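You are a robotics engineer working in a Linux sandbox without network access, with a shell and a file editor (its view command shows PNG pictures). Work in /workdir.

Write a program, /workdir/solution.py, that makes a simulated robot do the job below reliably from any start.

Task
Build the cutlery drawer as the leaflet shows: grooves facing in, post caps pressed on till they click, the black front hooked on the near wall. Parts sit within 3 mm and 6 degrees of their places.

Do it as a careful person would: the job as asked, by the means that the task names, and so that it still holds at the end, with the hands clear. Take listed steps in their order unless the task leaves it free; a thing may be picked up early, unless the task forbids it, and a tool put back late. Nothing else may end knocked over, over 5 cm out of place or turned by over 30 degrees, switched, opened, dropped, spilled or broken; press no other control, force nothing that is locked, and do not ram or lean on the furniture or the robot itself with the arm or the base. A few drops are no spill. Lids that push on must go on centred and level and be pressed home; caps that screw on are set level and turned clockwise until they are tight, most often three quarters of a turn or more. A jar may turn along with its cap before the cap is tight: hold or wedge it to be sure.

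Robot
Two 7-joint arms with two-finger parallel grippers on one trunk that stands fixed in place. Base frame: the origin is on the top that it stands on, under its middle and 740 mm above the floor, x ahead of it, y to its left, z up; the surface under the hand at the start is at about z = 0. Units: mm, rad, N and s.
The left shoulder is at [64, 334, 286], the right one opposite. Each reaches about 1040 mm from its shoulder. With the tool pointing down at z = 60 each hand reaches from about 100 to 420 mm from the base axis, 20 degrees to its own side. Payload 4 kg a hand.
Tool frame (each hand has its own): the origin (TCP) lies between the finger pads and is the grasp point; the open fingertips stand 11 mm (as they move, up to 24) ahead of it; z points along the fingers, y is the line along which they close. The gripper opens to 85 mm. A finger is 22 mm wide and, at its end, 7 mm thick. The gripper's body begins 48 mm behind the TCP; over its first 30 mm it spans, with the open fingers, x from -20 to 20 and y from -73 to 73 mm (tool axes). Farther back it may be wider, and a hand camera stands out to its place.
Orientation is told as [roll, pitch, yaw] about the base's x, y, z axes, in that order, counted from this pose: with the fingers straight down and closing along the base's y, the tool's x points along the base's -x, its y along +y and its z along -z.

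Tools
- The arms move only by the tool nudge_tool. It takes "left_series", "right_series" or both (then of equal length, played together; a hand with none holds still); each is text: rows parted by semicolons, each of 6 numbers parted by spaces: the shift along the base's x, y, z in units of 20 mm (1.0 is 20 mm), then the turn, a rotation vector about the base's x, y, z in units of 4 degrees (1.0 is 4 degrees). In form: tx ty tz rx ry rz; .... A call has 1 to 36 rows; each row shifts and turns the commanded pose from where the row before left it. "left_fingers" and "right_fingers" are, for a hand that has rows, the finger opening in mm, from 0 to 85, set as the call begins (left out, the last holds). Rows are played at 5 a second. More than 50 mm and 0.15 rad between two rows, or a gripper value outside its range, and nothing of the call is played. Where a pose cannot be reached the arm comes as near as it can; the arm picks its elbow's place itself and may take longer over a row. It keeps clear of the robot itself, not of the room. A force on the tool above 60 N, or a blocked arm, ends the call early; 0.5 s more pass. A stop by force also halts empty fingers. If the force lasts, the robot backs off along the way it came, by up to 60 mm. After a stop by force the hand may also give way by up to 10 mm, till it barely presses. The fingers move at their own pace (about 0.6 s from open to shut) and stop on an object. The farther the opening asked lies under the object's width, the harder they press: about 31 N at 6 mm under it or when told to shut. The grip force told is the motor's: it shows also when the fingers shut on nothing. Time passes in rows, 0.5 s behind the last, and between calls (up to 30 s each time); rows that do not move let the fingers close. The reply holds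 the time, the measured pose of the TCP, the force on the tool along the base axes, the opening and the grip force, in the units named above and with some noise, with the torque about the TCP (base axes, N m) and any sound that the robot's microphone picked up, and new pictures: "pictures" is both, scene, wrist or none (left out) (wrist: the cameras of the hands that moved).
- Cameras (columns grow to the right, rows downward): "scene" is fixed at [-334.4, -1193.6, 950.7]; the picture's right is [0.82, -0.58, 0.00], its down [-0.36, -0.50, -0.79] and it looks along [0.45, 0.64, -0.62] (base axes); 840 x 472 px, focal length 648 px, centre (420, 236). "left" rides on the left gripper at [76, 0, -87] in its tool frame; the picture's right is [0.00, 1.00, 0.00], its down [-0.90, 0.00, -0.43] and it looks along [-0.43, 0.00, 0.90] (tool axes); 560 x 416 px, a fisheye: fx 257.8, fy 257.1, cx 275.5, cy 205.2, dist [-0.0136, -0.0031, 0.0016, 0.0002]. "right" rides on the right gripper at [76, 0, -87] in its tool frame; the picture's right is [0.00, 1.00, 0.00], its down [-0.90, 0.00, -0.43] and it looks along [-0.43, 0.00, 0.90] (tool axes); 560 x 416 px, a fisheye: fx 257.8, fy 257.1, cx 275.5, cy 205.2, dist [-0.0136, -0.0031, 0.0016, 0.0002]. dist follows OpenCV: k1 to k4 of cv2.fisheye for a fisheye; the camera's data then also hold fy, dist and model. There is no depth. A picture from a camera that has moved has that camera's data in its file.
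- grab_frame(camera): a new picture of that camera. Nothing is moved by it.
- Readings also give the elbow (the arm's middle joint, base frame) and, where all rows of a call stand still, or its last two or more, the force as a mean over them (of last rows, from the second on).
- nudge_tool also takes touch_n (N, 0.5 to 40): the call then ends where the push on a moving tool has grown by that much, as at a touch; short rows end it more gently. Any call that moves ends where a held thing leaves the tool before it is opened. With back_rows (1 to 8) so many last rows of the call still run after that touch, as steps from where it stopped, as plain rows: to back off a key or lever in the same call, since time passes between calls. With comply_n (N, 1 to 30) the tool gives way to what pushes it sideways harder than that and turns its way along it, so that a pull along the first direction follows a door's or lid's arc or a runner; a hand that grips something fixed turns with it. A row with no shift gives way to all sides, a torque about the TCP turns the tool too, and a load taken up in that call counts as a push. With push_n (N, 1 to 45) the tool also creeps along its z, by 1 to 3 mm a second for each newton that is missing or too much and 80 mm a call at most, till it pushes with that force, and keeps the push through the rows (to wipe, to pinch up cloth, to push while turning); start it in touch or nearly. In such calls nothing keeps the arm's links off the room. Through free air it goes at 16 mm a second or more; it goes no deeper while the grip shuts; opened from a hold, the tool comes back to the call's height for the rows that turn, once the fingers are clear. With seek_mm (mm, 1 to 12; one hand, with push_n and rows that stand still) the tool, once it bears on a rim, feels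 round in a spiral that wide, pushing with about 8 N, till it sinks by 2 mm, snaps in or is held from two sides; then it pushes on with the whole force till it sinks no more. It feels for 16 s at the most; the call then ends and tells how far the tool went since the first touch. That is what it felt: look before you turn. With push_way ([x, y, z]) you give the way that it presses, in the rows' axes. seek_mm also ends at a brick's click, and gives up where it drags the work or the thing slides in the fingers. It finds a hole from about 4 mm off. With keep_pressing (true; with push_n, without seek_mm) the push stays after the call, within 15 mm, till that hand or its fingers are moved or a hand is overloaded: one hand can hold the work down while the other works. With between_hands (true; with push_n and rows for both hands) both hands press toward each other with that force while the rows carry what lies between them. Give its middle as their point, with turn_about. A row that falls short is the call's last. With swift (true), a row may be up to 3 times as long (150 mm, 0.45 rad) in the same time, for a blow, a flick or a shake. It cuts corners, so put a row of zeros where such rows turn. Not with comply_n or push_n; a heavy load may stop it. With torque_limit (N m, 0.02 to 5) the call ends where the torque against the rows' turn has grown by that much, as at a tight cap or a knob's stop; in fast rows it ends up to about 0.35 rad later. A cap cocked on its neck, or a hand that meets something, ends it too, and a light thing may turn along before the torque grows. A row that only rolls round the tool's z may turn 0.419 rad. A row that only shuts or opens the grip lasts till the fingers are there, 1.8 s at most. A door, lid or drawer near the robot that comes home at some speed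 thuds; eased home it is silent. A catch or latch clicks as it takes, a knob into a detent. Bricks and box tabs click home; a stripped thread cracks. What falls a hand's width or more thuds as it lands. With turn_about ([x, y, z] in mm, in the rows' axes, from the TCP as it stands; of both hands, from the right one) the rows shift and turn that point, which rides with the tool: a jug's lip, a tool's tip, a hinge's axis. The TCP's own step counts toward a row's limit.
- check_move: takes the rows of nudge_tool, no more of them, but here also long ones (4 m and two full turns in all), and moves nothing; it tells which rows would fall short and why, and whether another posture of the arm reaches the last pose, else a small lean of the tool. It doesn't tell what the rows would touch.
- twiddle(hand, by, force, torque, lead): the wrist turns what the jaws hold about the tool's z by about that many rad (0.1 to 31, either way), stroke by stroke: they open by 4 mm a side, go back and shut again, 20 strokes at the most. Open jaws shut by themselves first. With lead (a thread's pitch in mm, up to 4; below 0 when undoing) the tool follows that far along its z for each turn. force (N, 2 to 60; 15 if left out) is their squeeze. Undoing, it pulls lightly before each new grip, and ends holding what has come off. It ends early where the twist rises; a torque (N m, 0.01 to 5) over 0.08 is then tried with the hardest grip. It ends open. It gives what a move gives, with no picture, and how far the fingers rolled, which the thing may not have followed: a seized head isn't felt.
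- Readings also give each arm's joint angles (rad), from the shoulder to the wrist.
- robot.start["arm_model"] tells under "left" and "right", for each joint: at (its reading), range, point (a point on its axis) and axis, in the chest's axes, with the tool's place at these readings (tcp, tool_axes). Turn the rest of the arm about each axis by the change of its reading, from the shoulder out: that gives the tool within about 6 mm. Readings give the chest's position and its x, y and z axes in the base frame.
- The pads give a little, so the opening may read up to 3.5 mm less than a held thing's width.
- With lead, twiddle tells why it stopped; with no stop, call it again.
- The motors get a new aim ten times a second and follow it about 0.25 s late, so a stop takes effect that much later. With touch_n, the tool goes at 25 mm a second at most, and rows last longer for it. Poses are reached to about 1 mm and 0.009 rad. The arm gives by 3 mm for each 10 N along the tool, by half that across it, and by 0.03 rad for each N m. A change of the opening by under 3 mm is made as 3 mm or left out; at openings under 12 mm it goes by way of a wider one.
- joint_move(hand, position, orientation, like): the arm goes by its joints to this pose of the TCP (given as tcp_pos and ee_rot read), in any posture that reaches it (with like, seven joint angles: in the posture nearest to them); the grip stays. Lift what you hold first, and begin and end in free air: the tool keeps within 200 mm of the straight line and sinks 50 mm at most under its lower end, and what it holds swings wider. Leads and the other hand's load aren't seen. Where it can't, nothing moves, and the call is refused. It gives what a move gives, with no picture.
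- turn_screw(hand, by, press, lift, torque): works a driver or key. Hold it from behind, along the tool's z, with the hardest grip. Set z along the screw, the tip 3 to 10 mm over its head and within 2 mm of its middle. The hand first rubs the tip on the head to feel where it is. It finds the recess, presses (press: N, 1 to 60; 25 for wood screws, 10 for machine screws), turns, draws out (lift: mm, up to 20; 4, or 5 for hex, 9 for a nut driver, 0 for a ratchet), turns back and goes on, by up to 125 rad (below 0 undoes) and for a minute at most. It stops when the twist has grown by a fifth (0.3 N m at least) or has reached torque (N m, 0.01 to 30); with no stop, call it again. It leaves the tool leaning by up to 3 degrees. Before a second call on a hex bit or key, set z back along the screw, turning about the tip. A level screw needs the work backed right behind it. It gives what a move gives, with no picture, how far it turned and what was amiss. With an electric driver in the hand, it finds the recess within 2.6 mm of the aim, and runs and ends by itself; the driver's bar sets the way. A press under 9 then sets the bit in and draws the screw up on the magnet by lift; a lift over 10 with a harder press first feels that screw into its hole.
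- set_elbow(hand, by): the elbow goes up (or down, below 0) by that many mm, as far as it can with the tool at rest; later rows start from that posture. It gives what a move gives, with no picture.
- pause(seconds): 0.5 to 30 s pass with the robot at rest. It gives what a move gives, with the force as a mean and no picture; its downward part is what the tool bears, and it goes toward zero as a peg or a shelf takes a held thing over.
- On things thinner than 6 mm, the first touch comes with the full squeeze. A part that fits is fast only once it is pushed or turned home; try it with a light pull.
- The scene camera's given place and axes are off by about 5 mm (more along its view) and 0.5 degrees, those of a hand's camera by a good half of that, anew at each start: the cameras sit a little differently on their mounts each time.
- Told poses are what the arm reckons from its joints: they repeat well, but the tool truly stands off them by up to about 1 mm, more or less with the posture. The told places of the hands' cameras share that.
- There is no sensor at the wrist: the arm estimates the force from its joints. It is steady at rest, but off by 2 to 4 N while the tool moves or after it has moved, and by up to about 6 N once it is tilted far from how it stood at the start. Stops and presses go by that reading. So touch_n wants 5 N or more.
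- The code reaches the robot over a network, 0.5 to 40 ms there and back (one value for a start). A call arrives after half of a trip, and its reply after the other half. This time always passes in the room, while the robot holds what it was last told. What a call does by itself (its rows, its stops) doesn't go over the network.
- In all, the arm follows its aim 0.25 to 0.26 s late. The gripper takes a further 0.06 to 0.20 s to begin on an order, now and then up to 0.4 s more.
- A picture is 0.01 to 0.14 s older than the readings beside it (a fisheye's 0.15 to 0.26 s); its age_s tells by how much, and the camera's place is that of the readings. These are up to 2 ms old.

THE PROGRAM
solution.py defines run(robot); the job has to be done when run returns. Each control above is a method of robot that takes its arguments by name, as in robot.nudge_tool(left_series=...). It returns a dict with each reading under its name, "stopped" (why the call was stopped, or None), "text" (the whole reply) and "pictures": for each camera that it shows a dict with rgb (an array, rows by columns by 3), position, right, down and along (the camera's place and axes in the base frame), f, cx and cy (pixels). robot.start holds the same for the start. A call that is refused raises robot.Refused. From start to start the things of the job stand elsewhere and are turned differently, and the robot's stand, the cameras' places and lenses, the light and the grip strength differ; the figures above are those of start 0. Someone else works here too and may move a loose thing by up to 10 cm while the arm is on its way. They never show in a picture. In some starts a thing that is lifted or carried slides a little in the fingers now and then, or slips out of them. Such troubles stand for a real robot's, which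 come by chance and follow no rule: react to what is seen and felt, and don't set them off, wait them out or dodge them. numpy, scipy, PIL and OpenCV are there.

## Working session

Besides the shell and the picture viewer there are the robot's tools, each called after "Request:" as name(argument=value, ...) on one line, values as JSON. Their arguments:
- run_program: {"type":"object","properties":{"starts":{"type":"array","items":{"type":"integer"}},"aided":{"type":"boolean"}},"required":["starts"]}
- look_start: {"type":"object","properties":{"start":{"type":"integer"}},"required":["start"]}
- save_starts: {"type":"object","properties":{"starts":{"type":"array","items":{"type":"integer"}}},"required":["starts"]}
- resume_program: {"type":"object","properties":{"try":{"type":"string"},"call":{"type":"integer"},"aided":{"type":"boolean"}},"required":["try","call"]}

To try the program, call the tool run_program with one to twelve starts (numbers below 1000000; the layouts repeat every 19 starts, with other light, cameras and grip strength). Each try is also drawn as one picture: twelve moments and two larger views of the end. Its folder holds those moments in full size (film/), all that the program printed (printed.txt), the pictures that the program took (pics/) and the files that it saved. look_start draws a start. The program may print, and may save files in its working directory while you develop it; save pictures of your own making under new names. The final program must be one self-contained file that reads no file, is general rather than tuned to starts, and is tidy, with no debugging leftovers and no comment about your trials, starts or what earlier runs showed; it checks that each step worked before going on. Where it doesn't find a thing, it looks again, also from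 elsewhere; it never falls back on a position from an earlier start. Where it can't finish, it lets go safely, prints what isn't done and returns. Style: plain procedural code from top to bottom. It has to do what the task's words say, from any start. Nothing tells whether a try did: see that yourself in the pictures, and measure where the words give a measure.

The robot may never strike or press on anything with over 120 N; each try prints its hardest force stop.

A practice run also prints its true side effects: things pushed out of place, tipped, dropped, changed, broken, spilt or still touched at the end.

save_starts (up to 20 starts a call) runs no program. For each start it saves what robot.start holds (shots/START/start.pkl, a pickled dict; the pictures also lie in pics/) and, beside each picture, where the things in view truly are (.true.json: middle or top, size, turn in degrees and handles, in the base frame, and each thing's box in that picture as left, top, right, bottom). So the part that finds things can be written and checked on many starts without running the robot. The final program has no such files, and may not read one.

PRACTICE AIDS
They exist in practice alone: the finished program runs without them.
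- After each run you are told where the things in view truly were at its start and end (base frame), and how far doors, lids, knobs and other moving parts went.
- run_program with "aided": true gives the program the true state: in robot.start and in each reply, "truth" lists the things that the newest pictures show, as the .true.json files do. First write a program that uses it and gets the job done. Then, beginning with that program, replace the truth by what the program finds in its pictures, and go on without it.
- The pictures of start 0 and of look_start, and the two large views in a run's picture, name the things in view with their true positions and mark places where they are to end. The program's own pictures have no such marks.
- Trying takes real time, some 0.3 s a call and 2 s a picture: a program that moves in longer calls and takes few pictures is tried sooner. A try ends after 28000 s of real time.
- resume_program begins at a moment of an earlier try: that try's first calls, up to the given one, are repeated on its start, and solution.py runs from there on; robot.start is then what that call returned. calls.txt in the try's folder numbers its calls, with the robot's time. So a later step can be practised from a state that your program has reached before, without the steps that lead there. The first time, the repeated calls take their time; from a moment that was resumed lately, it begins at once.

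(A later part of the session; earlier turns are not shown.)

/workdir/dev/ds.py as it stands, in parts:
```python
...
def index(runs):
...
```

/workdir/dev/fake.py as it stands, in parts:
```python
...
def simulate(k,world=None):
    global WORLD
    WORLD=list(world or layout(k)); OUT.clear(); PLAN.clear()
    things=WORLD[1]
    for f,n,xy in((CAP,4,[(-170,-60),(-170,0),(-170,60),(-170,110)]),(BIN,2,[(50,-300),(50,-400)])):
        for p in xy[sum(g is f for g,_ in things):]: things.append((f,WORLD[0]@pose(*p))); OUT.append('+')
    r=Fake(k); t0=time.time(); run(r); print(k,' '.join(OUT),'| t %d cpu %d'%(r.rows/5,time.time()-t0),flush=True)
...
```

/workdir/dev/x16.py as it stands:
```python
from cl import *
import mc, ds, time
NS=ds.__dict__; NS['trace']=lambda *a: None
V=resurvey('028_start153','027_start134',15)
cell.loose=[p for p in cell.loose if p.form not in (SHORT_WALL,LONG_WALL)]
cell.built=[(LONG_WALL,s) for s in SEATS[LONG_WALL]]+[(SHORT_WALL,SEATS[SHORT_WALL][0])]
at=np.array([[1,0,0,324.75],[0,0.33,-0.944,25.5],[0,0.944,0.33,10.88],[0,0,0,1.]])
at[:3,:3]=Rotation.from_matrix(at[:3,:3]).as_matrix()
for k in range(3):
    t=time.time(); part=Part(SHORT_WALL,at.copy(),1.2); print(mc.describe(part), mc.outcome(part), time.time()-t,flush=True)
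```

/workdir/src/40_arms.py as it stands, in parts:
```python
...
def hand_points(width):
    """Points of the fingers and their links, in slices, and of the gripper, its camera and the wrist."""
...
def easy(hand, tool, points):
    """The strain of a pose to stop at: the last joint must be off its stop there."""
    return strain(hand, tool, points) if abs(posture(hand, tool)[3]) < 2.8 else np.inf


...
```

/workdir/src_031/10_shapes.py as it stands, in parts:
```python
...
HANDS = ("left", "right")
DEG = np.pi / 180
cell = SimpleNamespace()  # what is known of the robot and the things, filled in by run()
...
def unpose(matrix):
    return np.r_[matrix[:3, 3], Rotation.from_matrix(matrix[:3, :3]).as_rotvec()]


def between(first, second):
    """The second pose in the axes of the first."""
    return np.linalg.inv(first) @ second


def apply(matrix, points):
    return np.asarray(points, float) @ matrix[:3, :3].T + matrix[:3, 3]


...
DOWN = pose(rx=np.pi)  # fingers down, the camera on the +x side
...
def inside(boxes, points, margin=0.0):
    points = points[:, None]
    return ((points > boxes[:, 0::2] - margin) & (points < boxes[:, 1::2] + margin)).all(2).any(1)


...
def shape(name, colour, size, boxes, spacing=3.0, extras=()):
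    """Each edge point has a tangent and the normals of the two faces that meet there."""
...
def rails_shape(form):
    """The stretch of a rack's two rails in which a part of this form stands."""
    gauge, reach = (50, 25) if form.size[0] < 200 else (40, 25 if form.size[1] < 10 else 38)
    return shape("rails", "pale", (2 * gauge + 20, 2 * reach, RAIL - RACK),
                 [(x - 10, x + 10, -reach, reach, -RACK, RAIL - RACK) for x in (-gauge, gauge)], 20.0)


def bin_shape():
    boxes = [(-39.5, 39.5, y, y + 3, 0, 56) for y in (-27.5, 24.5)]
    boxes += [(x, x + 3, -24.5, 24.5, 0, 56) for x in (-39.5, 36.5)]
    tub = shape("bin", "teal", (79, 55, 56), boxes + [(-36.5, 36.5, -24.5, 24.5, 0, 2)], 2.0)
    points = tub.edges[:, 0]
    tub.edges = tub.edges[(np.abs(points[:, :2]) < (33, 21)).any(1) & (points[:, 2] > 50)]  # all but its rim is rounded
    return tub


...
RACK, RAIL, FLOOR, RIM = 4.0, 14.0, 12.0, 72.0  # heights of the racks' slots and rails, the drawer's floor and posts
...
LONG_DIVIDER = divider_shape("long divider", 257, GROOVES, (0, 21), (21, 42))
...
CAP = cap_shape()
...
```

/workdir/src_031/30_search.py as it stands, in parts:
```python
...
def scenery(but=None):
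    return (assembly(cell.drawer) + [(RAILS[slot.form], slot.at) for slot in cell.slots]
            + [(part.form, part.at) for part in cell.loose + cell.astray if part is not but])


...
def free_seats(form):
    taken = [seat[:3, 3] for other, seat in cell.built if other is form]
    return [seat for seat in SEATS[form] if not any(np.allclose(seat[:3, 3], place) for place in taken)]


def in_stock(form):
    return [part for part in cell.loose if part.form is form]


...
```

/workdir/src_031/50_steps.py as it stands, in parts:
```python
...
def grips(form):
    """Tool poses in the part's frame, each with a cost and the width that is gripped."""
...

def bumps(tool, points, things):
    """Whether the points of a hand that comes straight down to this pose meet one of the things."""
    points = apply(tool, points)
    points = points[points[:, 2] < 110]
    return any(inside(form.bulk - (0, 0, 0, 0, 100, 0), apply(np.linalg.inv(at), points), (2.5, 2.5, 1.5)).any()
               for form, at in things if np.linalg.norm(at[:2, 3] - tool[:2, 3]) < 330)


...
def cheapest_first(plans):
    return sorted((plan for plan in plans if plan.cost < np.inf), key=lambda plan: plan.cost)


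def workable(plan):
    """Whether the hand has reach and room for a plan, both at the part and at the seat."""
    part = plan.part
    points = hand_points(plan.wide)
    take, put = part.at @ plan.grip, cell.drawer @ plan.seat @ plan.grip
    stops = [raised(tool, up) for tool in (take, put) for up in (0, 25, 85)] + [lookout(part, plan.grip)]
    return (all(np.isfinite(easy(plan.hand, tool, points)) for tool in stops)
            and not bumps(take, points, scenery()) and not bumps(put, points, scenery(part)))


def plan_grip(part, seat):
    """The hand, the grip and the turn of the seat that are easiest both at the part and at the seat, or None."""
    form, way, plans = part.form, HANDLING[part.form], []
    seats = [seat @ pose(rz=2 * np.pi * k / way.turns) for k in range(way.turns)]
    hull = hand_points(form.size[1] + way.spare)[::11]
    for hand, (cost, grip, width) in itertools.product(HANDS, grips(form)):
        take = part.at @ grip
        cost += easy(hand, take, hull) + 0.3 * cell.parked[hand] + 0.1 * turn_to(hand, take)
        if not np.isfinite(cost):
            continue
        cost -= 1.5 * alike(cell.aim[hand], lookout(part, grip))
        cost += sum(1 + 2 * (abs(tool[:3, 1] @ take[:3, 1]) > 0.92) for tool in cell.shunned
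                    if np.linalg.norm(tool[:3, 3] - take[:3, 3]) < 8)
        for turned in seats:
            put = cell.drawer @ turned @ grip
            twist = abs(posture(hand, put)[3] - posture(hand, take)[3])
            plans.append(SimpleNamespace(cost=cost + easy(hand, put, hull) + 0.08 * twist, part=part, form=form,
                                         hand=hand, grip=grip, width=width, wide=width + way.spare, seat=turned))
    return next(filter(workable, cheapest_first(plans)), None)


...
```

```bash
cd /workdir && cat dev/f_old.txt | head -30; cat > dev/x30.py <<'EOF'
import sys
sys.argv=['x']
exec(open('/workdir/dev/fake.py').read().split("if __name__")[0])
_np=next_plan
def next_plan(form):
    if form is CAP:
        for part in in_stock(form):
            print('cap',np.round(part.at[:3,3]),[ (p and (p.hand, round(p.cost,1))) for p in (plan_grip(part,s) for s in free_seats(form))])
            if not any(plan_grip(part,s) for s in free_seats(form)):
                pts=hand_points(40)
                n=0
                for hand,(cost,grip,width) in itertools.product(HANDS,grips(form)):
                    take=part.at@grip
                    e=easy(hand,take,pts)
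                    if np.isfinite(e):
                        n+=1
                        who=[f.name for f,a in scenery() if bumps(take,pts,[(f,a)])]
                        if n%6==0: print('  ',hand,np.round(unpose(between(DOWN,grip))[3:]/DEG),round(e,1),who)
                print(n)
        print([ (p.form.name,np.round(p.at[:3,3])) for p in cell.loose])
        raise SystemExit
    return _np(form)
def finish(): pass
simulate(18)
EOF
OMP_NUM_THREADS=1 timeout 500 python dev/x30.py
```

```text
The drawer is built.
0 r0 l0 r0 r5 r0 r2 r2 r2 r2 r0 l9 r24 l5 r24 l0 | t 687 cpu 29
The drawer is built.
1 l0 l0 l0 l0 l0 l5 l5 l5 l0 r0 l9 r0 r5 r0 l0 | t 644 cpu 37
The drawer is built.
2 r0 l0 r0 r5 r0 r2 r2 r2 r2 r0 l16 r24 l9 r16 l0 | t 677 cpu 28
The drawer is built.
3 r0 l0 r0 r5 r0 r2 r2 r2 r2 r0 l16 r24 l5 r24 l0 | t 676 cpu 19
The drawer is built.
4 l0 l0 l0 l0 l0 l5 l5 l5 l0 l9 l0 r5 r9 r0 l0 | t 620 cpu 38
The drawer is built.
5 l0 l5 l0 l0 l0 l5 l2 l2 lp24 l0 l16 r5 r24 r0 l5 | t 627 cpu 29
The drawer is built.
6 l0 l0 l0 l0 l0 l5 l5 l5 l0 l0 l5 r0 r5 r0 l0 | t 620 cpu 51
The drawer is built.
7 r0 l0 r0 r5 r0 r2 r2 r2 r2 r0 l24 r24 l9 r16 l0 | t 684 cpu 28
The drawer is built.
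8 r0 l0 r0 r5 r0 r2 r2 r2 r2 r0 l16 r32 l3 r16 l0 | t 676 cpu 36
The drawer is built.
9 l0 l0 l0 l0 l0 l5 l5 l5 l0 r0 l2 r0 r9 r0 l0 | t 644 cpu 52
The drawer is built.
10 l0 l0 l0 l0 l0 l5 l5 l5 l0 r0 l16 r0 r5 r0 l0 | t 642 cpu 34
The drawer is built.
11 l0 l0 l0 l0 l0 l5 l5 l5 r0 r0 l0 r0 r5 r0 l0 | t 645 cpu 48
The drawer is built.
12 l0 l0 l0 l0 l0 l5 l5 l5 l0 r0 l0 r0 r16 r0 l0 | t 633 cpu 38
The drawer is built.
13 l0 l0 l0 l0 l0 l5 l5 l5 l0 r0 l5 r5 r9 r0 l0 | t 642 cpu 38
The drawer is built.
14 l0 l0 l0 l0 l0 l5 l5 l5 l0 r0 l2 r0 r9 r0 l0 | t 642 cpu 44
cap [ 154. -163.    0.] [('left', np.float64(1.9)), ('right', np.float64(2.3)), ('left', np.float64(1.8)), ('right', np.float64(2.3))]
cap [ 202. -158.    0.] [None, None, None, None]
   left [ 0. -9. -0.] 0.5 ['drawer bottom', 'long wall', 'short wall']
   left [  0.   0. -15.] 0.4 ['drawer bottom', 'long wall', 'short wall']
   left [  1.   9. -15.] 0.4 ['drawer bottom', 'long wall', 'short wall']
   left [  1.   2. -30.] 0.5 ['drawer bottom', 'short wall']
   left [  4.  16. -30.] 1.7 ['drawer bottom', 'front']
   left [ -2.  -5. -45.] 0.0 ['drawer bottom']
   left [ -9. -23. -44.] 0.3 ['drawer bottom', 'long wall', 'short wall']
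   left [ -3.  -5. -60.] 0.0 ['drawer bottom', 'front']
   left [-13. -22. -59.] 0.1 ['drawer bottom', 'long wall', 'short wall']
   left [  2.   2. -75.] 0.7 ['front']
   left [-16. -20. -74.] 0.0 ['drawer bottom', 'long wall', 'short wall']
   left [  2.   2. -90.] 0.7 ['front']
   left [-19. -19. -89.] 0.0 ['drawer bottom', 'long wall', 'short wall', 'front']
   left [   2.    2. -105.] 0.7 ['drawer bottom', 'front']
   left [ -22.  -17. -103.] 0.0 ['drawer bottom', 'long wall', 'short wall', 'front']
   left [   3.    2. -120.] 0.7 ['drawer bottom', 'long wall']
   left [ -25.  -14. -118.] 0.0 ['drawer bottom', 'long wall', 'short wall', 'front']
   left [   3.    1. -135.] 0.7 ['drawer bottom', 'long wall']
   left [  19.    8. -134.] 4.4 ['drawer bottom', 'long wall']
   left [  -3.   -1. -150.] 0.3 ['drawer bottom', 'long wall']
   left [ -21.   -6. -149.] 0.0 ['drawer bottom', 'long wall', 'short wall']
   left [  -0.    0. -165.] 1.5 ['drawer bottom', 'long wall', 'short wall']
   left [  13.    2. -165.] 2.2 ['drawer bottom', 'long wall', 'short wall']
   left [ -25.    0. -178.] 1.5 ['drawer bottom', 'long wall', 'short wall', 'front']
   left [ 66.  -9. 152.] 1.5 ['drawer bottom', 'front']
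   left [  3.  -1. 135.] 1.3 ['drawer bottom']
   left [ 19.  -8. 134.] 1.8 ['drawer bottom', 'front']
   left [  3.  -2. 120.] 0.7 ['drawer bottom', 'front']
   left [ 17. -10. 119.] 2.3 ['drawer bottom', 'front']
   left [  0.  -0. 105.] 0.4 ['front']
   left [ -8.   6. 105.] 0.0 ['drawer bottom', 'front']
   left [ 0. -0. 90.] 0.4 ['front']
   left [-7.  7. 90.] 0.0 ['front']
   left [ 0. -0. 75.] 0.4 ['drawer bottom', 'front']
   left [-6.  8. 75.] 0.0 ['drawer bottom', 'long wall', 'front']
   left [ 0. -0. 60.] 0.4 ['drawer bottom', 'long wall']
   left [-5.  8. 60.] 0.0 ['drawer bottom', 'long wall', 'front']
   left [ 0. -0. 45.] 0.4 ['drawer bottom', 'long wall']
   left [-4.  9. 45.] 0.0 ['drawer bottom', 'long wall']
   left [-18.  45.  42.] 1.3 ['drawer bottom', 'long wall', 'short wall', 'front']
   left [ 2. -9. 30.] 1.1 ['drawer bottom', 'long wall']
   left [ 0. -0. 15.] 0.4 ['drawer bottom', 'long wall', 'short wall']
   left [-1.  9. 15.] 0.0 ['drawer bottom', 'long wall', 'short wall']
   right [-10. -39. -29.] 0.8 ['drawer bottom', 'long wall', 'short wall', 'cross divider', 'bin']
   right [ -8. -15. -60.] 0.7 ['drawer bottom', 'long wall']
   right [-10. -14. -74.] 0.1 ['drawer bottom']
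   right [-13. -13. -89.] 0.0 ['drawer bottom', 'long wall', 'front']
   right [ -15.  -11. -104.] 0.0 ['drawer bottom', 'long wall', 'front']
   right [ -17.  -10. -119.] 0.0 ['drawer bottom', 'long wall', 'front']
   right [ -11.   -4. -135.] 0.2 ['drawer bottom', 'long wall']
   right [ -12.   -3. -150.] 0.2 ['drawer bottom', 'long wall', 'short wall']
   right [ -13.   -2. -165.] 0.4 ['drawer bottom', 'long wall', 'short wall']
   right [ -14.    0. -179.] 0.8 ['drawer bottom', 'long wall', 'short wall']
   right [ 13.  -2. 165.] 1.3 ['drawer bottom', 'long wall', 'short wall']
   right [ 21.  -6. 149.] 0.6 ['drawer bottom', 'front']
334
cap [ 162. -265.    0.] [('left', np.float64(2.0)), ('right', np.float64(4.6)), ('left', np.float64(2.0)), ('right', np.float64(4.6))]
cap [ 150. -328.    0.] [('left', np.float64(3.6)), ('left', np.float64(8.3)), ('left', np.float64(3.6)), ('left', np.float64(6.3))]
[('post cap', array([ 154., -163.,    0.])), ('post cap', array([ 202., -158.,    0.])), ('post cap', array([ 162., -265.,    0.])), ('post cap', array([ 150., -328.,    0.])), ('front', array([208.,  45.,   4.]))]
```

```bash
cd /workdir && sed -n 265,300p src/60_fallen.py; grep -n "hand_points" src/*.py; grep -n "def finger_lead" -A6 src/*.py; ls runs | tail -20; grep -h "pre post cap" runs/*start132/printed.txt runs/*start113/printed.txt runs/*start94/printed.txt runs/*start37/printed.txt runs/*start18/printed.txt 2>/dev/null | tail -30
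```

```text
        for form, at in things if np.linalg.norm(at[:2, 3] - tool[:2, 3]) < 350)


def slant(tool):
    """The cost of holding the tool at a slant, and infinite where that is too flat."""
    lean = lean_of(tool @ DOWN)
    return (lean / (35 * DEG)) ** 2 if lean < 64 * DEG else np.inf


def accessible(plan, at):
    """Whether the hand has the reach and the room to come to a part in this pose, and to lift it."""
    tool, points, things = at @ plan.grip, hand_points(plan.wide), scenery(plan.part)
    start = backed(tool, 45)
    stops = tool, start, raised(tool, 125), raised(start, 80)
    return (has_room(tool, points, things, 1 if plan.wide < plan.width + 8 else 2)
            and not bumps(start, points, things + [(plan.form, at)])
            and all(np.isfinite(easy(plan.hand, stop, points)) for stop in stops))


def takes(part, choice=None):
    """The plans by which a hand can take a part as it lies, with any pinch or one of a choice, the best first."""
    plans, hull = [], hand_points(45)[::11]
    spares = {18: 0, 7: 4}  # how much wider than the part the fingers open, and the cost of that
    for (cost, grip, width), hand in itertools.product(pinches(part.form) if choice is None else choice, HANDS):
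        tool = part.at @ grip
        if slant(tool) < np.inf:
            cost += slant(tool) + easy(hand, tool, hull) + 3 * sum(alike(tool, other) for other in cell.shunned)
            plans += [SimpleNamespace(cost=cost + spares[spare], part=part, form=part.form, hand=hand, grip=grip,
                                      width=width, wide=min(85, width + spare)) for spare in spares]
    for plan in cheapest_first(plans):
        can_shut = has_room(part.at @ plan.grip, hand_points(plan.width), scenery(part), 0.0, -0.7)
        if can_shut and accessible(plan, part.at):
            yield plan


def lands(form, rest, grip, width):
src/40_arms.py:31:def hand_points(width):
src/40_arms.py:98:    points = hand_points(max(opening(hand), fingers or 0))[::3]
src/50_steps.py:11:    points, outward = hand_points(85), unit(point[:2] - cell.shoulder[hand][:2])
src/50_steps.py:177:    points = hand_points(plan.wide)
src/50_steps.py:188:    hull = hand_points(form.size[1] + way.spare)[::11]
src/50_steps.py:574:        touches.append(SimpleNamespace(cost=easy(hand, tool, hand_points(0)) + 6 * abs(tilt), hand=hand, tool=tool))
src/60_fallen.py:248:        points = hand_points(min(85, width + 18))
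src/60_fallen.py:276:    tool, points, things = at @ plan.grip, hand_points(plan.wide), scenery(plan.part)
src/60_fallen.py:286:    plans, hull = [], hand_points(45)[::11]
src/60_fallen.py:295:        can_shut = has_room(part.at @ plan.grip, hand_points(plan.width), scenery(part), 0.0, -0.7)
src/60_fallen.py:333:    return np.concatenate([hand_points(width)[::11], own])
src/60_fallen.py:351:    laden, empty = laden_points(giver, 85), hand_points(85)[::11]
src/60_fallen.py:363:    first = cKDTree(np.concatenate([apply(giver.grip, hand_points(width)) for width in (giver.width, giver.wide)]))
src/60_fallen.py:366:            if all(apart(first, apply(backed(grip, by), hand_points(width + 30)), 14) for by in (0, 30)):
src/60_fallen.py:485:    form, middle, points, things = part.form, middle_of(part), hand_points(0), scenery(part)
src/20_vision.py:22:def finger_lead(width):
src/20_vision.py-23-    """How far the fingertips stand ahead of the TCP at this opening."""
src/20_vision.py-24-    return np.sqrt(57.0 ** 2 - (width / 2 - 5) ** 2) - 32.7
src/20_vision.py-25-
src/20_vision.py-26-
src/20_vision.py-27-def hand_outline(width):
src/20_vision.py-28-    """Boxes in the tool's frame that hide things from its camera."""
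028_start152
028_start153
028_start154
028_start155
028_start156
029_start0
030_start153
031_start122
031_start123
031_start124
031_start125
031_start126
031_start127
031_start128
031_start129
031_start130
031_start131
031_start132
031_start133
032_start131
```

```bash
cd /workdir && cat > dev/x31.py <<'EOF'
import sys
sys.argv=['x']
exec(open('/workdir/dev/fake.py').read().split("if __name__")[0])
_np=next_plan
def clear(take,pts):
    P=apply(take,pts); P=P[P[:,2]<110]; out={}
    for f,a in scenery():
        L=apply(np.linalg.inv(a),P); B=f.bulk-(0,0,0,0,100,0)
        d=np.maximum(B[None,:,0::2]-L[:,None],L[:,None]-B[None,:,1::2]).max(2).min(1)
        if d.min()<4 and np.linalg.norm(a[:2,3]-take[:2,3])>5: out[f.name]=(round(d.min(),1),np.round(apply(np.linalg.inv(take),P[d.argmin()])))
    return out
def next_plan(form):
    if form is CAP:
        for part in in_stock(form):
            if not any(plan_grip(part,s) for s in free_seats(form)):
                pts=hand_points(40); res=[]
                for hand,(cost,grip,width) in itertools.product(HANDS,grips(form)):
                    take=part.at@grip
                    e=easy(hand,take,pts)
                    if np.isfinite(e):
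                        c=clear(take,pts); res.append((min([v[0] for v in c.values()]+[9]),hand,np.round(unpose(between(DOWN,grip))[3:]/DEG),round(e+cost,1),c))
                res.sort(key=lambda r:-r[0])
                for r in res[:14]: print(r)
        raise SystemExit
    return _np(form)
def finish(): pass
simulate(18)
EOF
OMP_NUM_THREADS=1 timeout 500 python dev/x31.py
```

```text
(np.float64(2.1), 'left', array([   8.,    6., -105.]), np.float64(2.8), {'drawer bottom': (np.float64(2.1), array([11., 27., 22.]))})
(np.float64(2.1), 'left', array([ 6., -8., 75.]), np.float64(2.8), {'drawer bottom': (np.float64(2.1), array([-11., -27.,  22.]))})
(np.float64(2.0), 'left', array([  7.,   7., -90.]), np.float64(2.8), {'front': (np.float64(2.0), array([ 13., -62., -55.]))})
(np.float64(2.0), 'left', array([   5.,    4., -105.]), np.float64(1.7), {'drawer bottom': (np.float64(2.0), array([11., 27., 22.])), 'front': (np.float64(3.6), array([ 20., -57., -40.]))})
(np.float64(2.0), 'left', array([ 7., -7., 90.]), np.float64(2.8), {'front': (np.float64(2.0), array([-13.,  62., -55.]))})
(np.float64(2.0), 'left', array([ 3., -4., 75.]), np.float64(1.7), {'drawer bottom': (np.float64(2.0), array([-11., -27.,  22.])), 'front': (np.float64(3.6), array([-20.,  57., -40.]))})
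(np.float64(1.2), 'left', array([   2.,    2., -105.]), np.float64(1.1), {'drawer bottom': (np.float64(2.0), array([11., 27., 22.])), 'front': (np.float64(1.2), array([ 20., -57., -40.]))})
(np.float64(1.2), 'left', array([ 2., -2., 75.]), np.float64(1.1), {'drawer bottom': (np.float64(2.0), array([-11., -27.,  22.])), 'front': (np.float64(1.2), array([-20.,  57., -40.]))})
(np.float64(0.8), 'left', array([ -6.,  -8., -75.]), np.float64(1.1), {'drawer bottom': (np.float64(0.8), array([ 20., -25., -48.])), 'front': (np.float64(1.2), array([-13., -62., -55.]))})
(np.float64(0.8), 'left', array([ -8.,   6., 105.]), np.float64(1.1), {'drawer bottom': (np.float64(0.8), array([-20.,  25., -48.])), 'front': (np.float64(1.2), array([ 13.,  62., -55.]))})
(np.float64(0.8), 'right', array([ -6.,  -8., -75.]), np.float64(2.6), {'drawer bottom': (np.float64(0.8), array([ 20., -25., -48.])), 'front': (np.float64(1.2), array([-13., -62., -55.]))})
(np.float64(0.8), 'right', array([ -8.,   6., 105.]), np.float64(4.0), {'drawer bottom': (np.float64(0.8), array([-20.,  25., -48.])), 'front': (np.float64(1.2), array([ 13.,  62., -55.]))})
(np.float64(0.1), 'left', array([ -3.,  -4., -75.]), np.float64(0.6), {'drawer bottom': (np.float64(4.0), array([ 11., -27.,  22.])), 'front': (np.float64(0.1), array([-13., -62., -55.]))})
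(np.float64(0.1), 'left', array([  4.,   4., -90.]), np.float64(1.7), {'front': (np.float64(0.1), array([ 13., -62., -55.]))})
```

```bash
cd /workdir && python - <<'EOF'
import re
p='src/50_steps.py'; s=open(p).read()
s=s.replace('''def bumps(tool, points, things):
    """Whether the points of a hand that comes straight down to this pose meet one of the things."""
    points = apply(tool, points)
    points = points[points[:, 2] < 110]
    return any(inside(form.bulk - (0, 0, 0, 0, 100, 0), apply(np.linalg.inv(at), points), (2.5, 2.5, 1.5)).any()
''','''def bumps(tool, points, things, margin=2.5):
    """Whether the points of a hand that comes straight down to this pose meet one of the things."""
    points = apply(tool, points)
    points = points[points[:, 2] < 110]
    return any(inside(form.bulk - (0, 0, 0, 0, 100, 0), apply(np.linalg.inv(at), points), (margin, margin, 1.5)).any()
''')
s=s.replace('''def workable(plan):''','''def workable(plan, margin):''')
s=s.replace('''            and not bumps(take, points, scenery()) and not bumps(put, points, scenery(part)))''','''            and not bumps(take, points, scenery(), margin) and not bumps(put, points, scenery(part), margin))''')
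s=s.replace('''    return next(filter(workable, cheapest_first(plans)), None)''','''    return next((plan for margin in (2.5, 1.2) for plan in cheapest_first(plans) if workable(plan, margin)), None)''')
open(p,'w').write(s)
EOF
grep -n "workable" src/*.py dev/*.py | head; grep -n "RAILS\|rails_shape\|RACK\b" src/10_shapes.py src/20_vision.py src/30_search.py; sed -n 200,290p src/10_shapes.py; cat dev/x22.py
```

```text
src/50_steps.py:174:def workable(plan, margin):
src/50_steps.py:202:    return next((plan for margin in (2.5, 1.2) for plan in cheapest_first(plans) if workable(plan, margin)), None)
src/10_shapes.py:158:def rails_shape(form):
src/10_shapes.py:161:    return shape("rails", "pale", (2 * gauge + 20, 2 * reach, RAIL - RACK),
src/10_shapes.py:162:                 [(x - 10, x + 10, -reach, reach, -RACK, RAIL - RACK) for x in (-gauge, gauge)], 20.0)
src/10_shapes.py:204:RACK, RAIL, FLOOR, RIM = 4.0, 14.0, 12.0, 72.0  # heights of the racks' slots and rails, the drawer's floor and posts
src/10_shapes.py:221:RAILS = {form: rails_shape(form) for form in BOARDS + [FRONT]}
src/30_search.py:85:    return (assembly(cell.drawer) + [(RAILS[slot.form], slot.at) for slot in cell.slots]
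src/30_search.py:92:    return RACK if part.form in RAILS and (in_slot or not cell.slots) else 0.0
    bottom.edges = np.vstack([bottom.edges[bottom.edges[:, 0, 2] >= FLOOR], *pegs])
    return bottom


RACK, RAIL, FLOOR, RIM = 4.0, 14.0, 12.0, 72.0  # heights of the racks' slots and rails, the drawer's floor and posts
WORKPLACE = np.array([(-320, 100, -560, 480, -10, 300)])  # this job's part of the bench, in the drawer's frame
GROOVES = (-64, 0, 64)
POSTS = [(90, 130), (90, -130), (-90, 130), (-90, -130)]
BOTTOM = bottom_shape()
LONG_WALL = wall_shape("long wall", 245, GROOVES)
SHORT_WALL = wall_shape("short wall", 165, (0,))
LONG_DIVIDER = divider_shape("long divider", 257, GROOVES, (0, 21), (21, 42))
CROSS_DIVIDER = divider_shape("cross divider", 177, (0,), (21, 42), (0, 21))
BIN = bin_shape()
CAP = cap_shape()
FRONT = shape("front", "black", (284, 16, 80), [
    (-142, 142, -8, 8, 0, 80),
    (-117, -93, 8, 30, 65, 68), (-117, -93, 27, 30, 51, 65),
    (93, 117, 8, 30, 65, 68), (93, 117, 27, 30, 51, 65)], extras=[(-65, 65, -35, -8, 35, 45)])
BOARDS = [LONG_WALL, SHORT_WALL, LONG_DIVIDER, CROSS_DIVIDER]
FORMS = BOARDS + [BIN, CAP, FRONT]
RAILS = {form: rails_shape(form) for form in BOARDS + [FRONT]}
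SEATS = {  # the leaflet's steps in order, in the drawer's frame
    LONG_WALL: [pose(90, 0, FLOOR, rz=np.pi / 2), pose(-90, 0, FLOOR, rz=-np.pi / 2)],
    SHORT_WALL: [pose(0, 130, FLOOR, rz=np.pi), pose(0, -130, FLOOR)],
    LONG_DIVIDER: [pose(0, 0, FLOOR, rz=np.pi / 2)],
    CROSS_DIVIDER: [pose(0, y, FLOOR) for y in GROOVES],
    BIN: [pose(-44, 32, FLOOR), pose(44, -32, FLOOR)],
    CAP: [pose(x, y, RIM) for x, y in POSTS],
    FRONT: [pose(-111, 0, 7, rz=-np.pi / 2)]}
from ds import *
import mc, ds, time
NS=ds.__dict__; NS['trace']=lambda *a: None
if sys.argv[1]=='131':
    v=getv('031_start131',44); form=LONG_DIVIDER; at=pickle.load(open('p131.pkl','rb'))
else:
    v=getv('031_start123',int(sys.argv[2])); form=SHORT_WALL; at=pose(323.3,-9,25)@pose(rx=51*DEG)@pose(z=-30)
cell.reading={}; cell.load=None
t=time.time(); part=Part(form,at.copy(),1.2); print(mc.describe(part), mc.outcome(part), time.time()-t,flush=True)
```

```bash
cd /workdir && (OMP_NUM_THREADS=1 timeout 560 python dev/fake.py 18 0 2 3 7 8 15 5 1 4 > dev/f_n1.txt 2>&1 & OMP_NUM_THREADS=1 timeout 560 python dev/fake.py 6 9 10 11 12 13 14 16 17 > dev/f_n2.txt 2>&1; wait); cat dev/f_n1.txt dev/f_n2.txt | grep -v "is built" | sort -n; echo; grep -v "is built" dev/f_old.txt | tail -5
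```

```text
0 r0 l0 r0 r5 r0 r2 r2 r2 r2 r0 l9 r24 l5 r24 l0 | t 687 cpu 24
1 l0 l0 l0 l0 l0 l5 l5 l5 l0 r0 l9 r0 r5 r0 l0 | t 644 cpu 30
2 r0 l0 r0 r5 r0 r2 r2 r2 r2 r0 l16 r24 l9 r16 l0 | t 693 cpu 25
3 r0 l0 r0 r5 r0 r2 r2 r2 r2 r0 l16 r24 l5 r24 l0 | t 676 cpu 18
4 l0 l0 l0 l0 l0 l5 l5 l5 l0 l9 l0 r5 r9 r0 l0 | t 620 cpu 31
5 l0 l5 l0 l0 l0 l5 l2 l2 lp24 l0 l16 r5 r24 r0 l5 | t 627 cpu 24
6 l0 l0 l0 l0 l0 l5 l5 l5 l0 l0 l5 r0 r5 r0 l0 | t 620 cpu 40
7 r0 l0 r0 r5 r0 r2 r2 r2 r2 r0 l24 r24 l9 r16 l0 | t 684 cpu 19
8 r0 l0 r0 r5 r0 r2 r2 r2 r2 r0 l16 r32 l3 r16 l0 | t 676 cpu 31
9 l0 l0 l0 l0 l0 l5 l5 l5 l0 r0 l2 r0 r9 r0 l0 | t 644 cpu 42
10 l0 l0 l0 l0 l0 l5 l5 l5 l0 r0 l16 r0 r5 r0 l0 | t 643 cpu 38
11 l0 l0 l0 l0 l0 l5 l5 l5 r0 r0 l0 r0 r5 r0 l0 | t 645 cpu 41
12 l0 l0 l0 l0 l0 l5 l5 l5 l0 r0 l0 r0 r16 r0 l0 | t 633 cpu 32
13 l0 l0 l0 l0 l0 l5 l5 l5 l0 r0 l5 r5 r9 r0 l0 | t 643 cpu 33
14 l0 l0 l0 l0 l0 l5 l5 l5 l0 r0 l2 r0 r9 r0 l0 | t 642 cpu 32
15 r0 l0 r0 r5 r0 r2 r2 r2 r2 r0 l16 r16 l0 r24 l0 | t 679 cpu 40
16 l0 l0 l0 l0 l0 l5 l5 l5 l0 r0 l24 r9 r9 r0 l0 | t 648 cpu 65
17 l0 l0 l0 l0 l0 l5 l5 l5 l2 r0 l2 r0 r0 r0 l0 | t 645 cpu 34
18 r0 l0 r0 r5 r0 r2 r2 r2 r2 r0 l16 r16 l5 l16 l0 | t 667 cpu 100

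14 l0 l0 l0 l0 l0 l5 l5 l5 l0 r0 l2 r0 r9 r0 l0 | t 642 cpu 44
15 r0 l0 r0 r5 r0 r2 r2 r2 r2 r0 l16 r9 l0 r24 l0 | t 678 cpu 24
16 l0 l0 l0 l0 l0 l5 l5 l5 l0 r0 l24 r9 r9 r0 l0 | t 648 cpu 71
17 l0 l0 l0 l0 l0 l5 l5 l5 l2 r0 l2 r0 r0 r0 l0 | t 645 cpu 43
18 r0 l0 r0 r5 r0 r2 r2 r2 r2 r0 l9 r9 l16 r16 l0 | t 676 cpu 22
```

```bash
cd /workdir && ls runs/028_start152/pics | head -30; ls runs/028_start152/ runs/028_start152/film; cat dev/ds.py | head -60
```

```text
000_left.json
000_left.png
000_right.json
000_right.png
000_scene.json
000_scene.png
007_right.json
007_right.png
012_left.json
012_left.png
019_right.json
019_right.png
021_right.json
021_right.png
024_right.json
024_right.png
027_right.json
027_right.png
031_right.json
031_right.png
035_right.json
035_right.png
039_right.json
039_right.png
048_left.json
048_left.png
052_left.json
052_left.png
056_left.json
056_left.png
runs/028_start152/:
calls.txt
film
film.png
pics
printed.txt
solution.py

runs/028_start152/film:
00_0s.png
01_37s.png
02_76s.png
03_120s.png
04_177s.png
05_250s.png
06_342s.png
07_482s.png
08_671s.png
09_789s.png
10_926s.png
11_1059s.png
# offline dataset access
import sys,pickle,glob,os,time
sys.path.insert(0,'/workdir/dev')
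for f in sorted(glob.glob('/workdir/src/[1-9]*.py')): exec(compile(open(f).read(),f,'exec'))
from vw import save,up,grid,gam
cell.tried=[]; cell.swing_sign={'left':-1,'right':1}; cell.drawer_for={}; cell.mount={h:np.eye(4) for h in HANDS}; cell.drawer=None; cell.shunned=[]; cell.slots=[]; cell.astray=[]
def loadv(f,mount=None):
    d=pickle.load(open(f,'rb')); p=dict(d['picture']); p['rgb']=cv2.imdecode(p['png'],cv2.IMREAD_COLOR)
    if mount=='saved': cell.mount[d['hand']]=d['mount']
    v=make_view(d['hand'],p,d['tool'],d['width']); v.tag=d['tag']; v.u8=p['rgb']; v.file=f; v.d=d; v.n=int(f[-7:-4]); return v
def views(run,mount=None): return [loadv(f,mount) for f in sorted(glob.glob(f'/workdir/runs/{run}/v[0-9]*.pkl'))]
def truth(run): return pickle.load(open(f'/workdir/runs/{run}/truth.pkl','rb'))
RUNS=['007_start0','007_start5']+['009_start%d'%k for k in (1,2,4,7,12,15,16,17)]
FORM={'long drawer wall':LONG_WALL,'short drawer wall':SHORT_WALL,'long divider':LONG_DIVIDER,'cross divider':CROSS_DIVIDER,'drawer bin':BIN,'post cap':CAP,'hook-on drawer front':FRONT}
def true_pose(t):
    f=FORM[t['name']]; c=t['centre']; z=t['foot_top_z'][0]; y=t['yaw']*DEG
    if f is BIN: return pose(c[0],c[1],z,rz=y+np.pi/2)
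    if f is FRONT: return pose(c[0],c[1],z,rz=y)@pose(0,2.5)
    if f in (LONG_WALL,SHORT_WALL): return pose(c[0],c[1],z,rz=y+np.pi)
    return pose(c[0],c[1],z,rz=y)
def true_things(run):
    T=truth(run); out=[]
    for t in T['things']:
        if t['name'] in FORM:
            p=true_pose(t)
            if not any(f is FORM[t['name']] and np.linalg.norm(q[:3,3]-p[:3,3])<5 for f,q in out): out.append((FORM[t['name']],p))
    return T['D'],out
def calviews(run):
    M=pickle.load(open('/workdir/dev/mounts.pkl','rb'))
    for h in HANDS: cell.mount[h]=M[run,h]
    return views(run)
def draw(v,things,s=2,crop=None,g=0.7,others=None):
    im=gam(up(v.u8,s),g).copy()
    for f,at in things:
        e=edges_in_view(v,f,at,[o for o in (things if others is None else others) if o[1] is not at])
        for u in project(v,apply(at,e[:,0])): cv2.circle(im,(int(round((u[0]+.5)*s-.5)),int(round((u[1]+.5)*s-.5))),0 if s<3 else 1,(255,0,255),-1)
    if crop: im=im[crop[1]*s:crop[3]*s,crop[0]*s:crop[2]*s]
    return im
def setwhite(V,D):
    cell.white={}
    for h in HANDS:
        v=[v for v in V if v.hand==h and v.tag=='cal'][0]
        P=apply(D,box_points([(-70,70,-110,110,12.2,12.3)],10)); ok=visible(v,P)
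        cell.white[h]=np.median(sample(v.rgb,project(v,P[ok])),0)
WANT=[LONG_WALL]*2+[SHORT_WALL]*2+[LONG_DIVIDER]+[CROSS_DIVIDER]*3+[BIN]*2+[CAP]*4+[FRONT]
np.set_printoptions(suppress=True, linewidth=200)
def trace(*a): print('#',*[round(float(x), 2) if isinstance(x, (float, np.floating)) else x for x in a])
def restore(s):
    for k,v in s.items(): setattr(cell,k,v)
    cell.built=[(FORMS[i],l) for i,l in s['built']]; cell.loose=[Part(FORMS[i],a) for i,a in s['loose']]
    cell.slots=[Part(FORMS[i],a) for i,a in s.get('slots',[])]; cell.searched=[]; cell.astray=[Part(FORMS[i],a) for i,a in s.get('astray2',[])]
    cell.load=s.get('load') and SimpleNamespace(**{**s['load'],'form':FORMS[s['load']['form']]})
def getv(run,n):
    v=loadv(f'/workdir/runs/{run}/v%03d.pkl'%n,'saved'); restore(v.d['state']); return v
def surveyviews(run):
    restore(pickle.load(open(f'/workdir/runs/{run}/s00.pkl','rb')))
    return [v for v in (loadv(f) for f in sorted(glob.glob(f'/workdir/runs/{run}/v[0-9]*.pkl'))[:19]) if v.tag=='look_over' and not v.d['state']['loose']]
def allviews(runs,pred):
    for run in runs:
        for f in sorted(glob.glob(f'/workdir/runs/{run}/v[0-9]*.pkl')):
```

```bash
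cd /workdir && ls runs/028_start152/pics | grep png | head -24; python - <<'EOF'
import cv2,glob,numpy as np
fs=sorted(glob.glob('/workdir/runs/028_start152/pics/0[0-9][0-9]_[lr]*.png'))[2:20]
ims=[cv2.putText(cv2.imread(f),f[-13:],(5,20),0,0.7,(0,0,255),2) for f in fs]
sel=[ims[i] for i in (2,3,4,len(ims)-5,len(ims)-4,len(ims)-3)]
cv2.imwrite('/workdir/dev/rk.png',np.vstack([np.hstack(sel[:3]),np.hstack(sel[3:])]))
EOF
```

```text
000_left.png
000_right.png
000_scene.png
007_right.png
012_left.png
019_right.png
021_right.png
024_right.png
027_right.png
031_right.png
035_right.png
039_right.png
048_left.png
052_left.png
056_left.png
061_left.png
063_left.png
071_right.png
082_right.png
084_right.png
086_right.png
101_right.png
110_left.png
121_left.png
```

View /workdir/dev/rk.png

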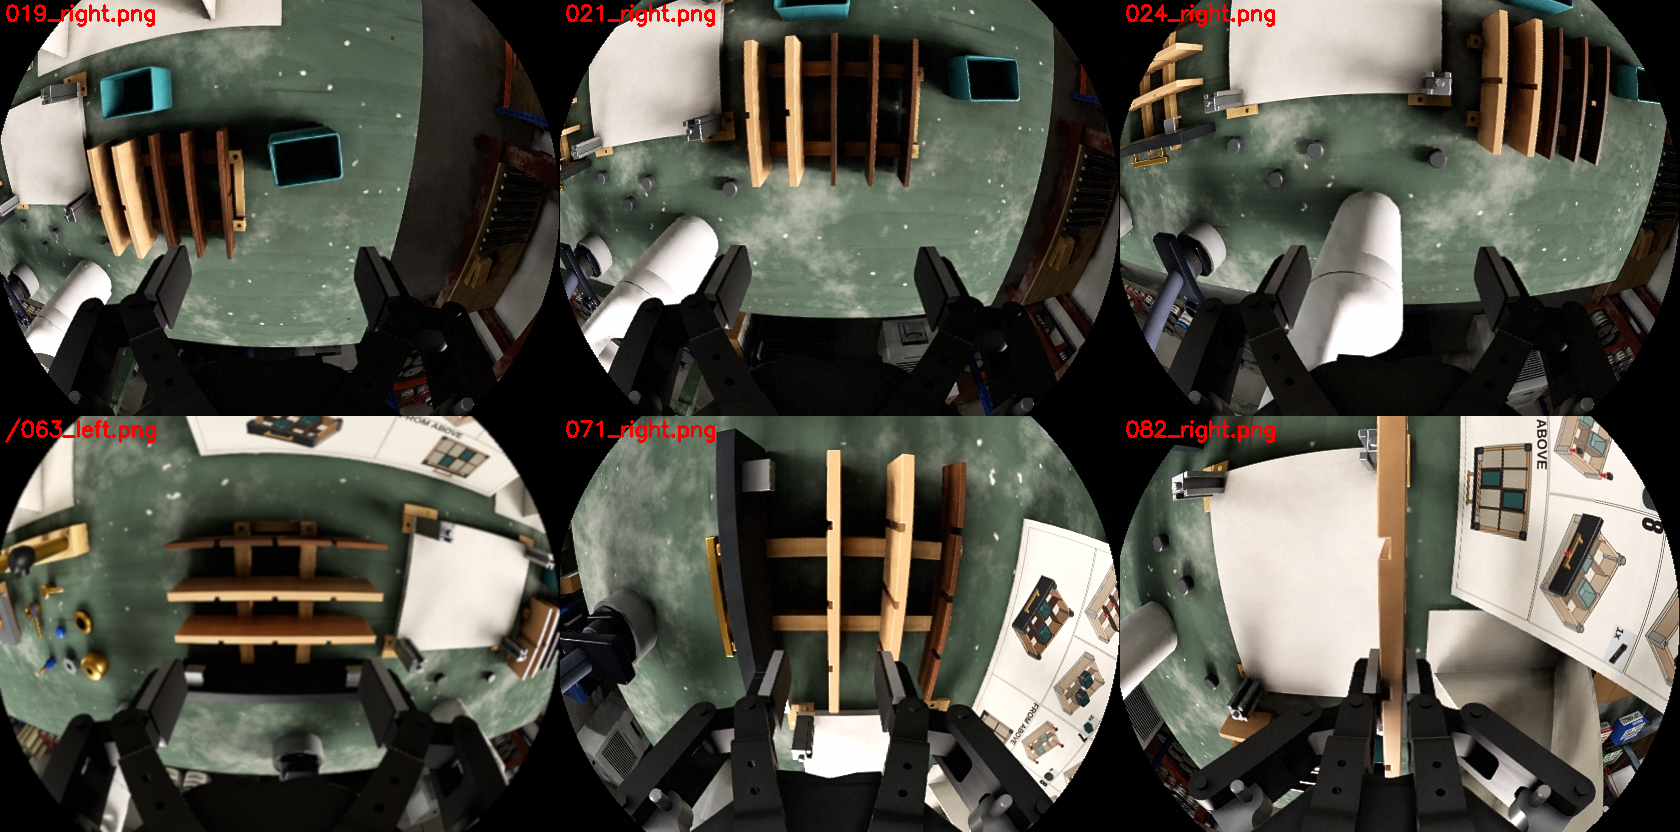

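```bash
cd /workdir && python - <<'EOF'
p='src/10_shapes.py'; s=open(p).read()
old=s[s.index('def rails_shape(form):'):s.index('def bin_shape():')]
new='''def rails_shape(form):
    """The stretch of a rack's two rails in which a part of this form stands; at the long divider, with the end bar."""
    gauge, reach = (50, 25) if form.size[0] < 200 else (40, 21 if form is LONG_DIVIDER else 38)
    boxes = [(x - 10, x + 10, -reach, reach, -RACK, RAIL - RACK) for x in (-gauge, gauge)]
    boxes += [(-30, 30, y, y + 13, -RACK, 0) for y in (-20, 7) if form is LONG_DIVIDER]
    return shape("rails", "pale", (2 * gauge + 20, 2 * reach, RAIL - RACK), boxes, 20.0)


'''
s=s.replace(old,new); open(p,'w').write(s)
EOF
cd dev && (OMP_NUM_THREADS=1 timeout 500 python x22.py 131 & OMP_NUM_THREADS=1 timeout 500 python x16.py; wait); sed -n 78,100p ../src/30_search.py; cat mc.py | head -80
```

```text
long divider [116 295   3] up [  0 -90   0] slide(-13,7>-8,5)+rescue(narrow) 4.89124321937561
short wall [ -66 -172   20] up [ 0 71 19] slide(-15,0>-11,-7)+rescue 6.5188775062561035
short wall [ -66 -172   20] up [ 0 71 19] slide(-15,0>-11,-10)+rescue 5.368210554122925
short wall [ -66 -172   20] up [ 0 71 19] slide(-15,0>-11,-10)+rescue 5.453862905502319

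def assembly(drawer):
    """The bottom and all that is built on it, as shapes and poses."""
    return [(BOTTOM, drawer)] + [(form, drawer @ local) for form, local in cell.built]


def scenery(but=None):
    return (assembly(cell.drawer) + [(RAILS[slot.form], slot.at) for slot in cell.slots]
            + [(part.form, part.at) for part in cell.loose + cell.astray if part is not but])


def footing(part):
    """The height at which a part stands: in a rack's slot or on the bench."""
    in_slot = any((np.abs(between(slot.at, part.at)[:2, 3]) < (90, 8)).all() for slot in cell.slots)
    return RACK if part.form in RAILS and (in_slot or not cell.slots) else 0.0


def overlaps(part, form, at):
    """Whether the part, seen from above, covers some of another thing."""
    length, width = part.form.size[:2] / 2
    points = apply(between(at, part.at), box_points([(-length, length, -width, width, 0, 0)], 4))
    return (np.abs(points[:, :2]) < form.size[:2] / 2 - 3 * (form is CAP)).all(1).any()

# own physics model of the bench: drops parts and asks the planner what it would do
from ds import *
import ds, mujoco, time
NS=ds.__dict__
BASE={0:'027_start145'}
STATES={}
for f in sorted(glob.glob('/workdir/runs/027_start*/s00.pkl')): STATES[f.split('/')[-2]]=f
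def q(T): x,y,z,w=Rotation.from_matrix(T[:3,:3]).as_quat(); return 'pos="%g %g %g" quat="%g %g %g %g"'%(*(T[:3,3]/1000),w,x,y,z)
def boxg(b,extra=''):
    b=np.array(b,float)/1000; return '<geom type="box" pos="%g %g %g" size="%g %g %g" %s/>'%(*((b[0::2]+b[1::2])/2),*np.maximum((b[1::2]-b[0::2])/2,1e-4),extra)
def geoms(form):
    if form is CAP: return '<geom type="cylinder" pos="0 0 0.0075" size="0.012 0.0075" density="900"/>'
    return ''.join(boxg(b) for b in form.bulk)
def racks(D):
    out=[]
    for x in (-130,-30):
        out.append((x-10,x+10,-401,-175,0,4)); cuts=[(-376,3.7),(-332,3.7),(-288,3.7),(-244,5.7),(-200,5.7)]
        ends=[-401]+[c+s*w for c,w in cuts for s in(-1,1)]+[-175]
        out+=[(x-10,x+10,a,b,4,14) for a,b in zip(ends[::2],ends[1::2])]
    for y in (285,365):
        out.append((-163,85,y-10,y+10,0,4)); cuts=[(-125.3,8.7),(-50,5.7),(5,5.7),(60,3.7)]
        ends=[-163]+[c+s*w for c,w in cuts for s in(-1,1)]+[85]
        out+=[(a,b,y-10,y+10,4,14) for a,b in zip(ends[::2],ends[1::2])]
    return '<body %s>%s</body>'%(q(D),''.join(boxg(b) for b in out))
class World:
    def __init__(s,parts,mu=0.6,finger=False):
        D=at_height(cell.drawer,0); s.parts=parts
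        x='<mujoco><option timestep="0.001" cone="elliptic" %s/><default><geom density="600" friction="%g 0.005 0.0001" solref="0.005 0.8"/></default><worldbody><geom type="plane" size="3 3 1"/>'%('impratio="30"'*finger,mu)
        x+=racks(D)+'<body %s>%s</body>'%(q(D),geoms(BOTTOM))
        for f,l in cell.built: x+='<body %s>%s</body>'%(q(D@l),geoms(f))
        ys,xs=cell.leaflets
        for y0,y1,xx in zip(ys[::10],ys[10::10],xs[5::10]): x+='<body %s>%s</body>'%(q(D),boxg((xx+6,xx+12,y0,y1,0,200)))
        for p in robot_feet(): x+='<geom type="cylinder" pos="%g %g 0.1" size="0.045 0.1"/>'%tuple(p/1000)
        for p in parts: x+='<body %s><freejoint/>%s</body>'%(q(p.at),geoms(p.form))
        if finger: x+='<body><joint type="slide" axis="1 0 0"/><joint type="slide" axis="0 1 0"/><joint type="slide" axis="0 0 1"/><joint type="hinge" axis="0 0 1"/><geom type="box" size="0.011 0.007 0.02" pos="0 0 0.02" friction="1.0" mass="0.5"/></body>'
        s.m=mujoco.MjModel.from_xml_string(x+'</worldbody></mujoco>'); s.d=mujoco.MjData(s.m)
    def run(s,t):
        mujoco.mj_step(s.m,s.d,int(t*1000))
    def pose(s,k):
        v=s.d.qpos[7*k:7*k+7]; T=pose(*(v[:3]*1000)); T[:3,:3]=Rotation.from_quat(np.r_[v[4:],v[3]]).as_matrix(); return T
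ORDER=[(f,s) for f in SEATS for s in SEATS[f]]
def setup(seed,steps=range(15)):
    rng=np.random.default_rng(seed)
    run=sorted(STATES)[rng.integers(len(STATES))]
    restore(pickle.load(open(STATES[run],'rb'))); cell.reading={}; cell.shunned=[]; cell.astray=[]; cell.load=None
    D=at_height(cell.drawer,0); n=int(rng.choice(list(steps)))
    # parts at their nominal slots
    nominal=[(LONG_WALL,pose(x,325,4,rz=np.pi/2)) for x in(-50,5)]+[(LONG_DIVIDER,pose(60,325,4,rz=np.pi/2)),(FRONT,pose(-125.3,325,4,rz=-np.pi/2))]
    nominal+=[(SHORT_WALL,pose(-80,y,4)) for y in(-200,-244)]+[(CROSS_DIVIDER,pose(-80,y,4)) for y in(-288,-332,-376)]
    cell.slots=[Part(f,D@a) for f,a in nominal]
    cell.loose=[Part(f,D@a) for f,a in nominal]+[Part(p.form,at_height(p.at,0)) for p in cell.loose if p.form in(BIN,CAP)]
    cell.built=[]
    for f,seat in ORDER[:n]:
        c=in_stock(f); cell.loose.remove(c[rng.integers(len(c))]); cell.built.append((f,seat))
    f,seat=ORDER[n]; c=in_stock(f); part=c[rng.integers(len(c))]; cell.loose.remove(part)
    lift=rng.random()<0.65
    if lift:
        at=raised(part.at,rng.uniform(45,100)); vel=np.array([0,0,0.1])
    else:
        way=(D@seat)[:3,3]-part.at[:3,3]; way[2]=0; t=rng.uniform(0.05,0.9)
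        at=at_height(pose(*way*t)@part.at@pose(rz=t*rng.choice([0,0,np.pi,-np.pi])*(1 if f is not BIN else rng.random())),108); vel=unit(way)*0.2
    at=turned_over(f,at,*rng.normal(0,(0.04,0.08,0.03)))@pose(*rng.normal(0,1.5,3))
    W=World([Part(f,at)]+cell.loose,rng.uniform(0.4,0.8))
    W.d.qvel[:3]=vel+rng.normal(0,0.02,3); W.d.qvel[3:6]=rng.normal(0,0.7,3)
    W.run(2.0)
    moved=[p for k,p in enumerate(cell.loose) if np.abs(W.pose(k+1)-p.at)[:3,3].max()>6 or lean_of(W.pose(k+1))>8*DEG]
    return W,f,n,lift,moved
def found(form,at):
    if form.cuts and at[2,2]<0: at=turned_over(form,at,ry=np.pi)
    return Part(form,levelled(form,at),1.1)
class Done(Exception): pass
def describe(part):
    return '%s %s up %s'%(part.form.name,np.round(apply(np.linalg.inv(cell.drawer),middle_of(part))).astype(int),np.round(np.arcsin(part.at[2,:3].clip(-1,1))/DEG).astype(int))
def drag(part,start,end):
    """Slides the part in the model with a fingertip that presses with about 8 N."""
    parts=[part]+cell.loose; mu=np.random.uniform(0.4,0.7)
    W=World(parts,mu,finger=True); d,m=W.d,W.m; k=7*len(parts); j=6*len(parts)
    tip=apply(start,(0,0,finger_lead(0))); way=(end-start)[:3,3]; way=way-3*unit(way)
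    d.qpos[k:k+3]=(tip+(0,0,8))/1000; d.qpos[k+3]=heading(start); n=int(np.linalg.norm(way)/20*1000)
    for i in range(-600,n+200):
```

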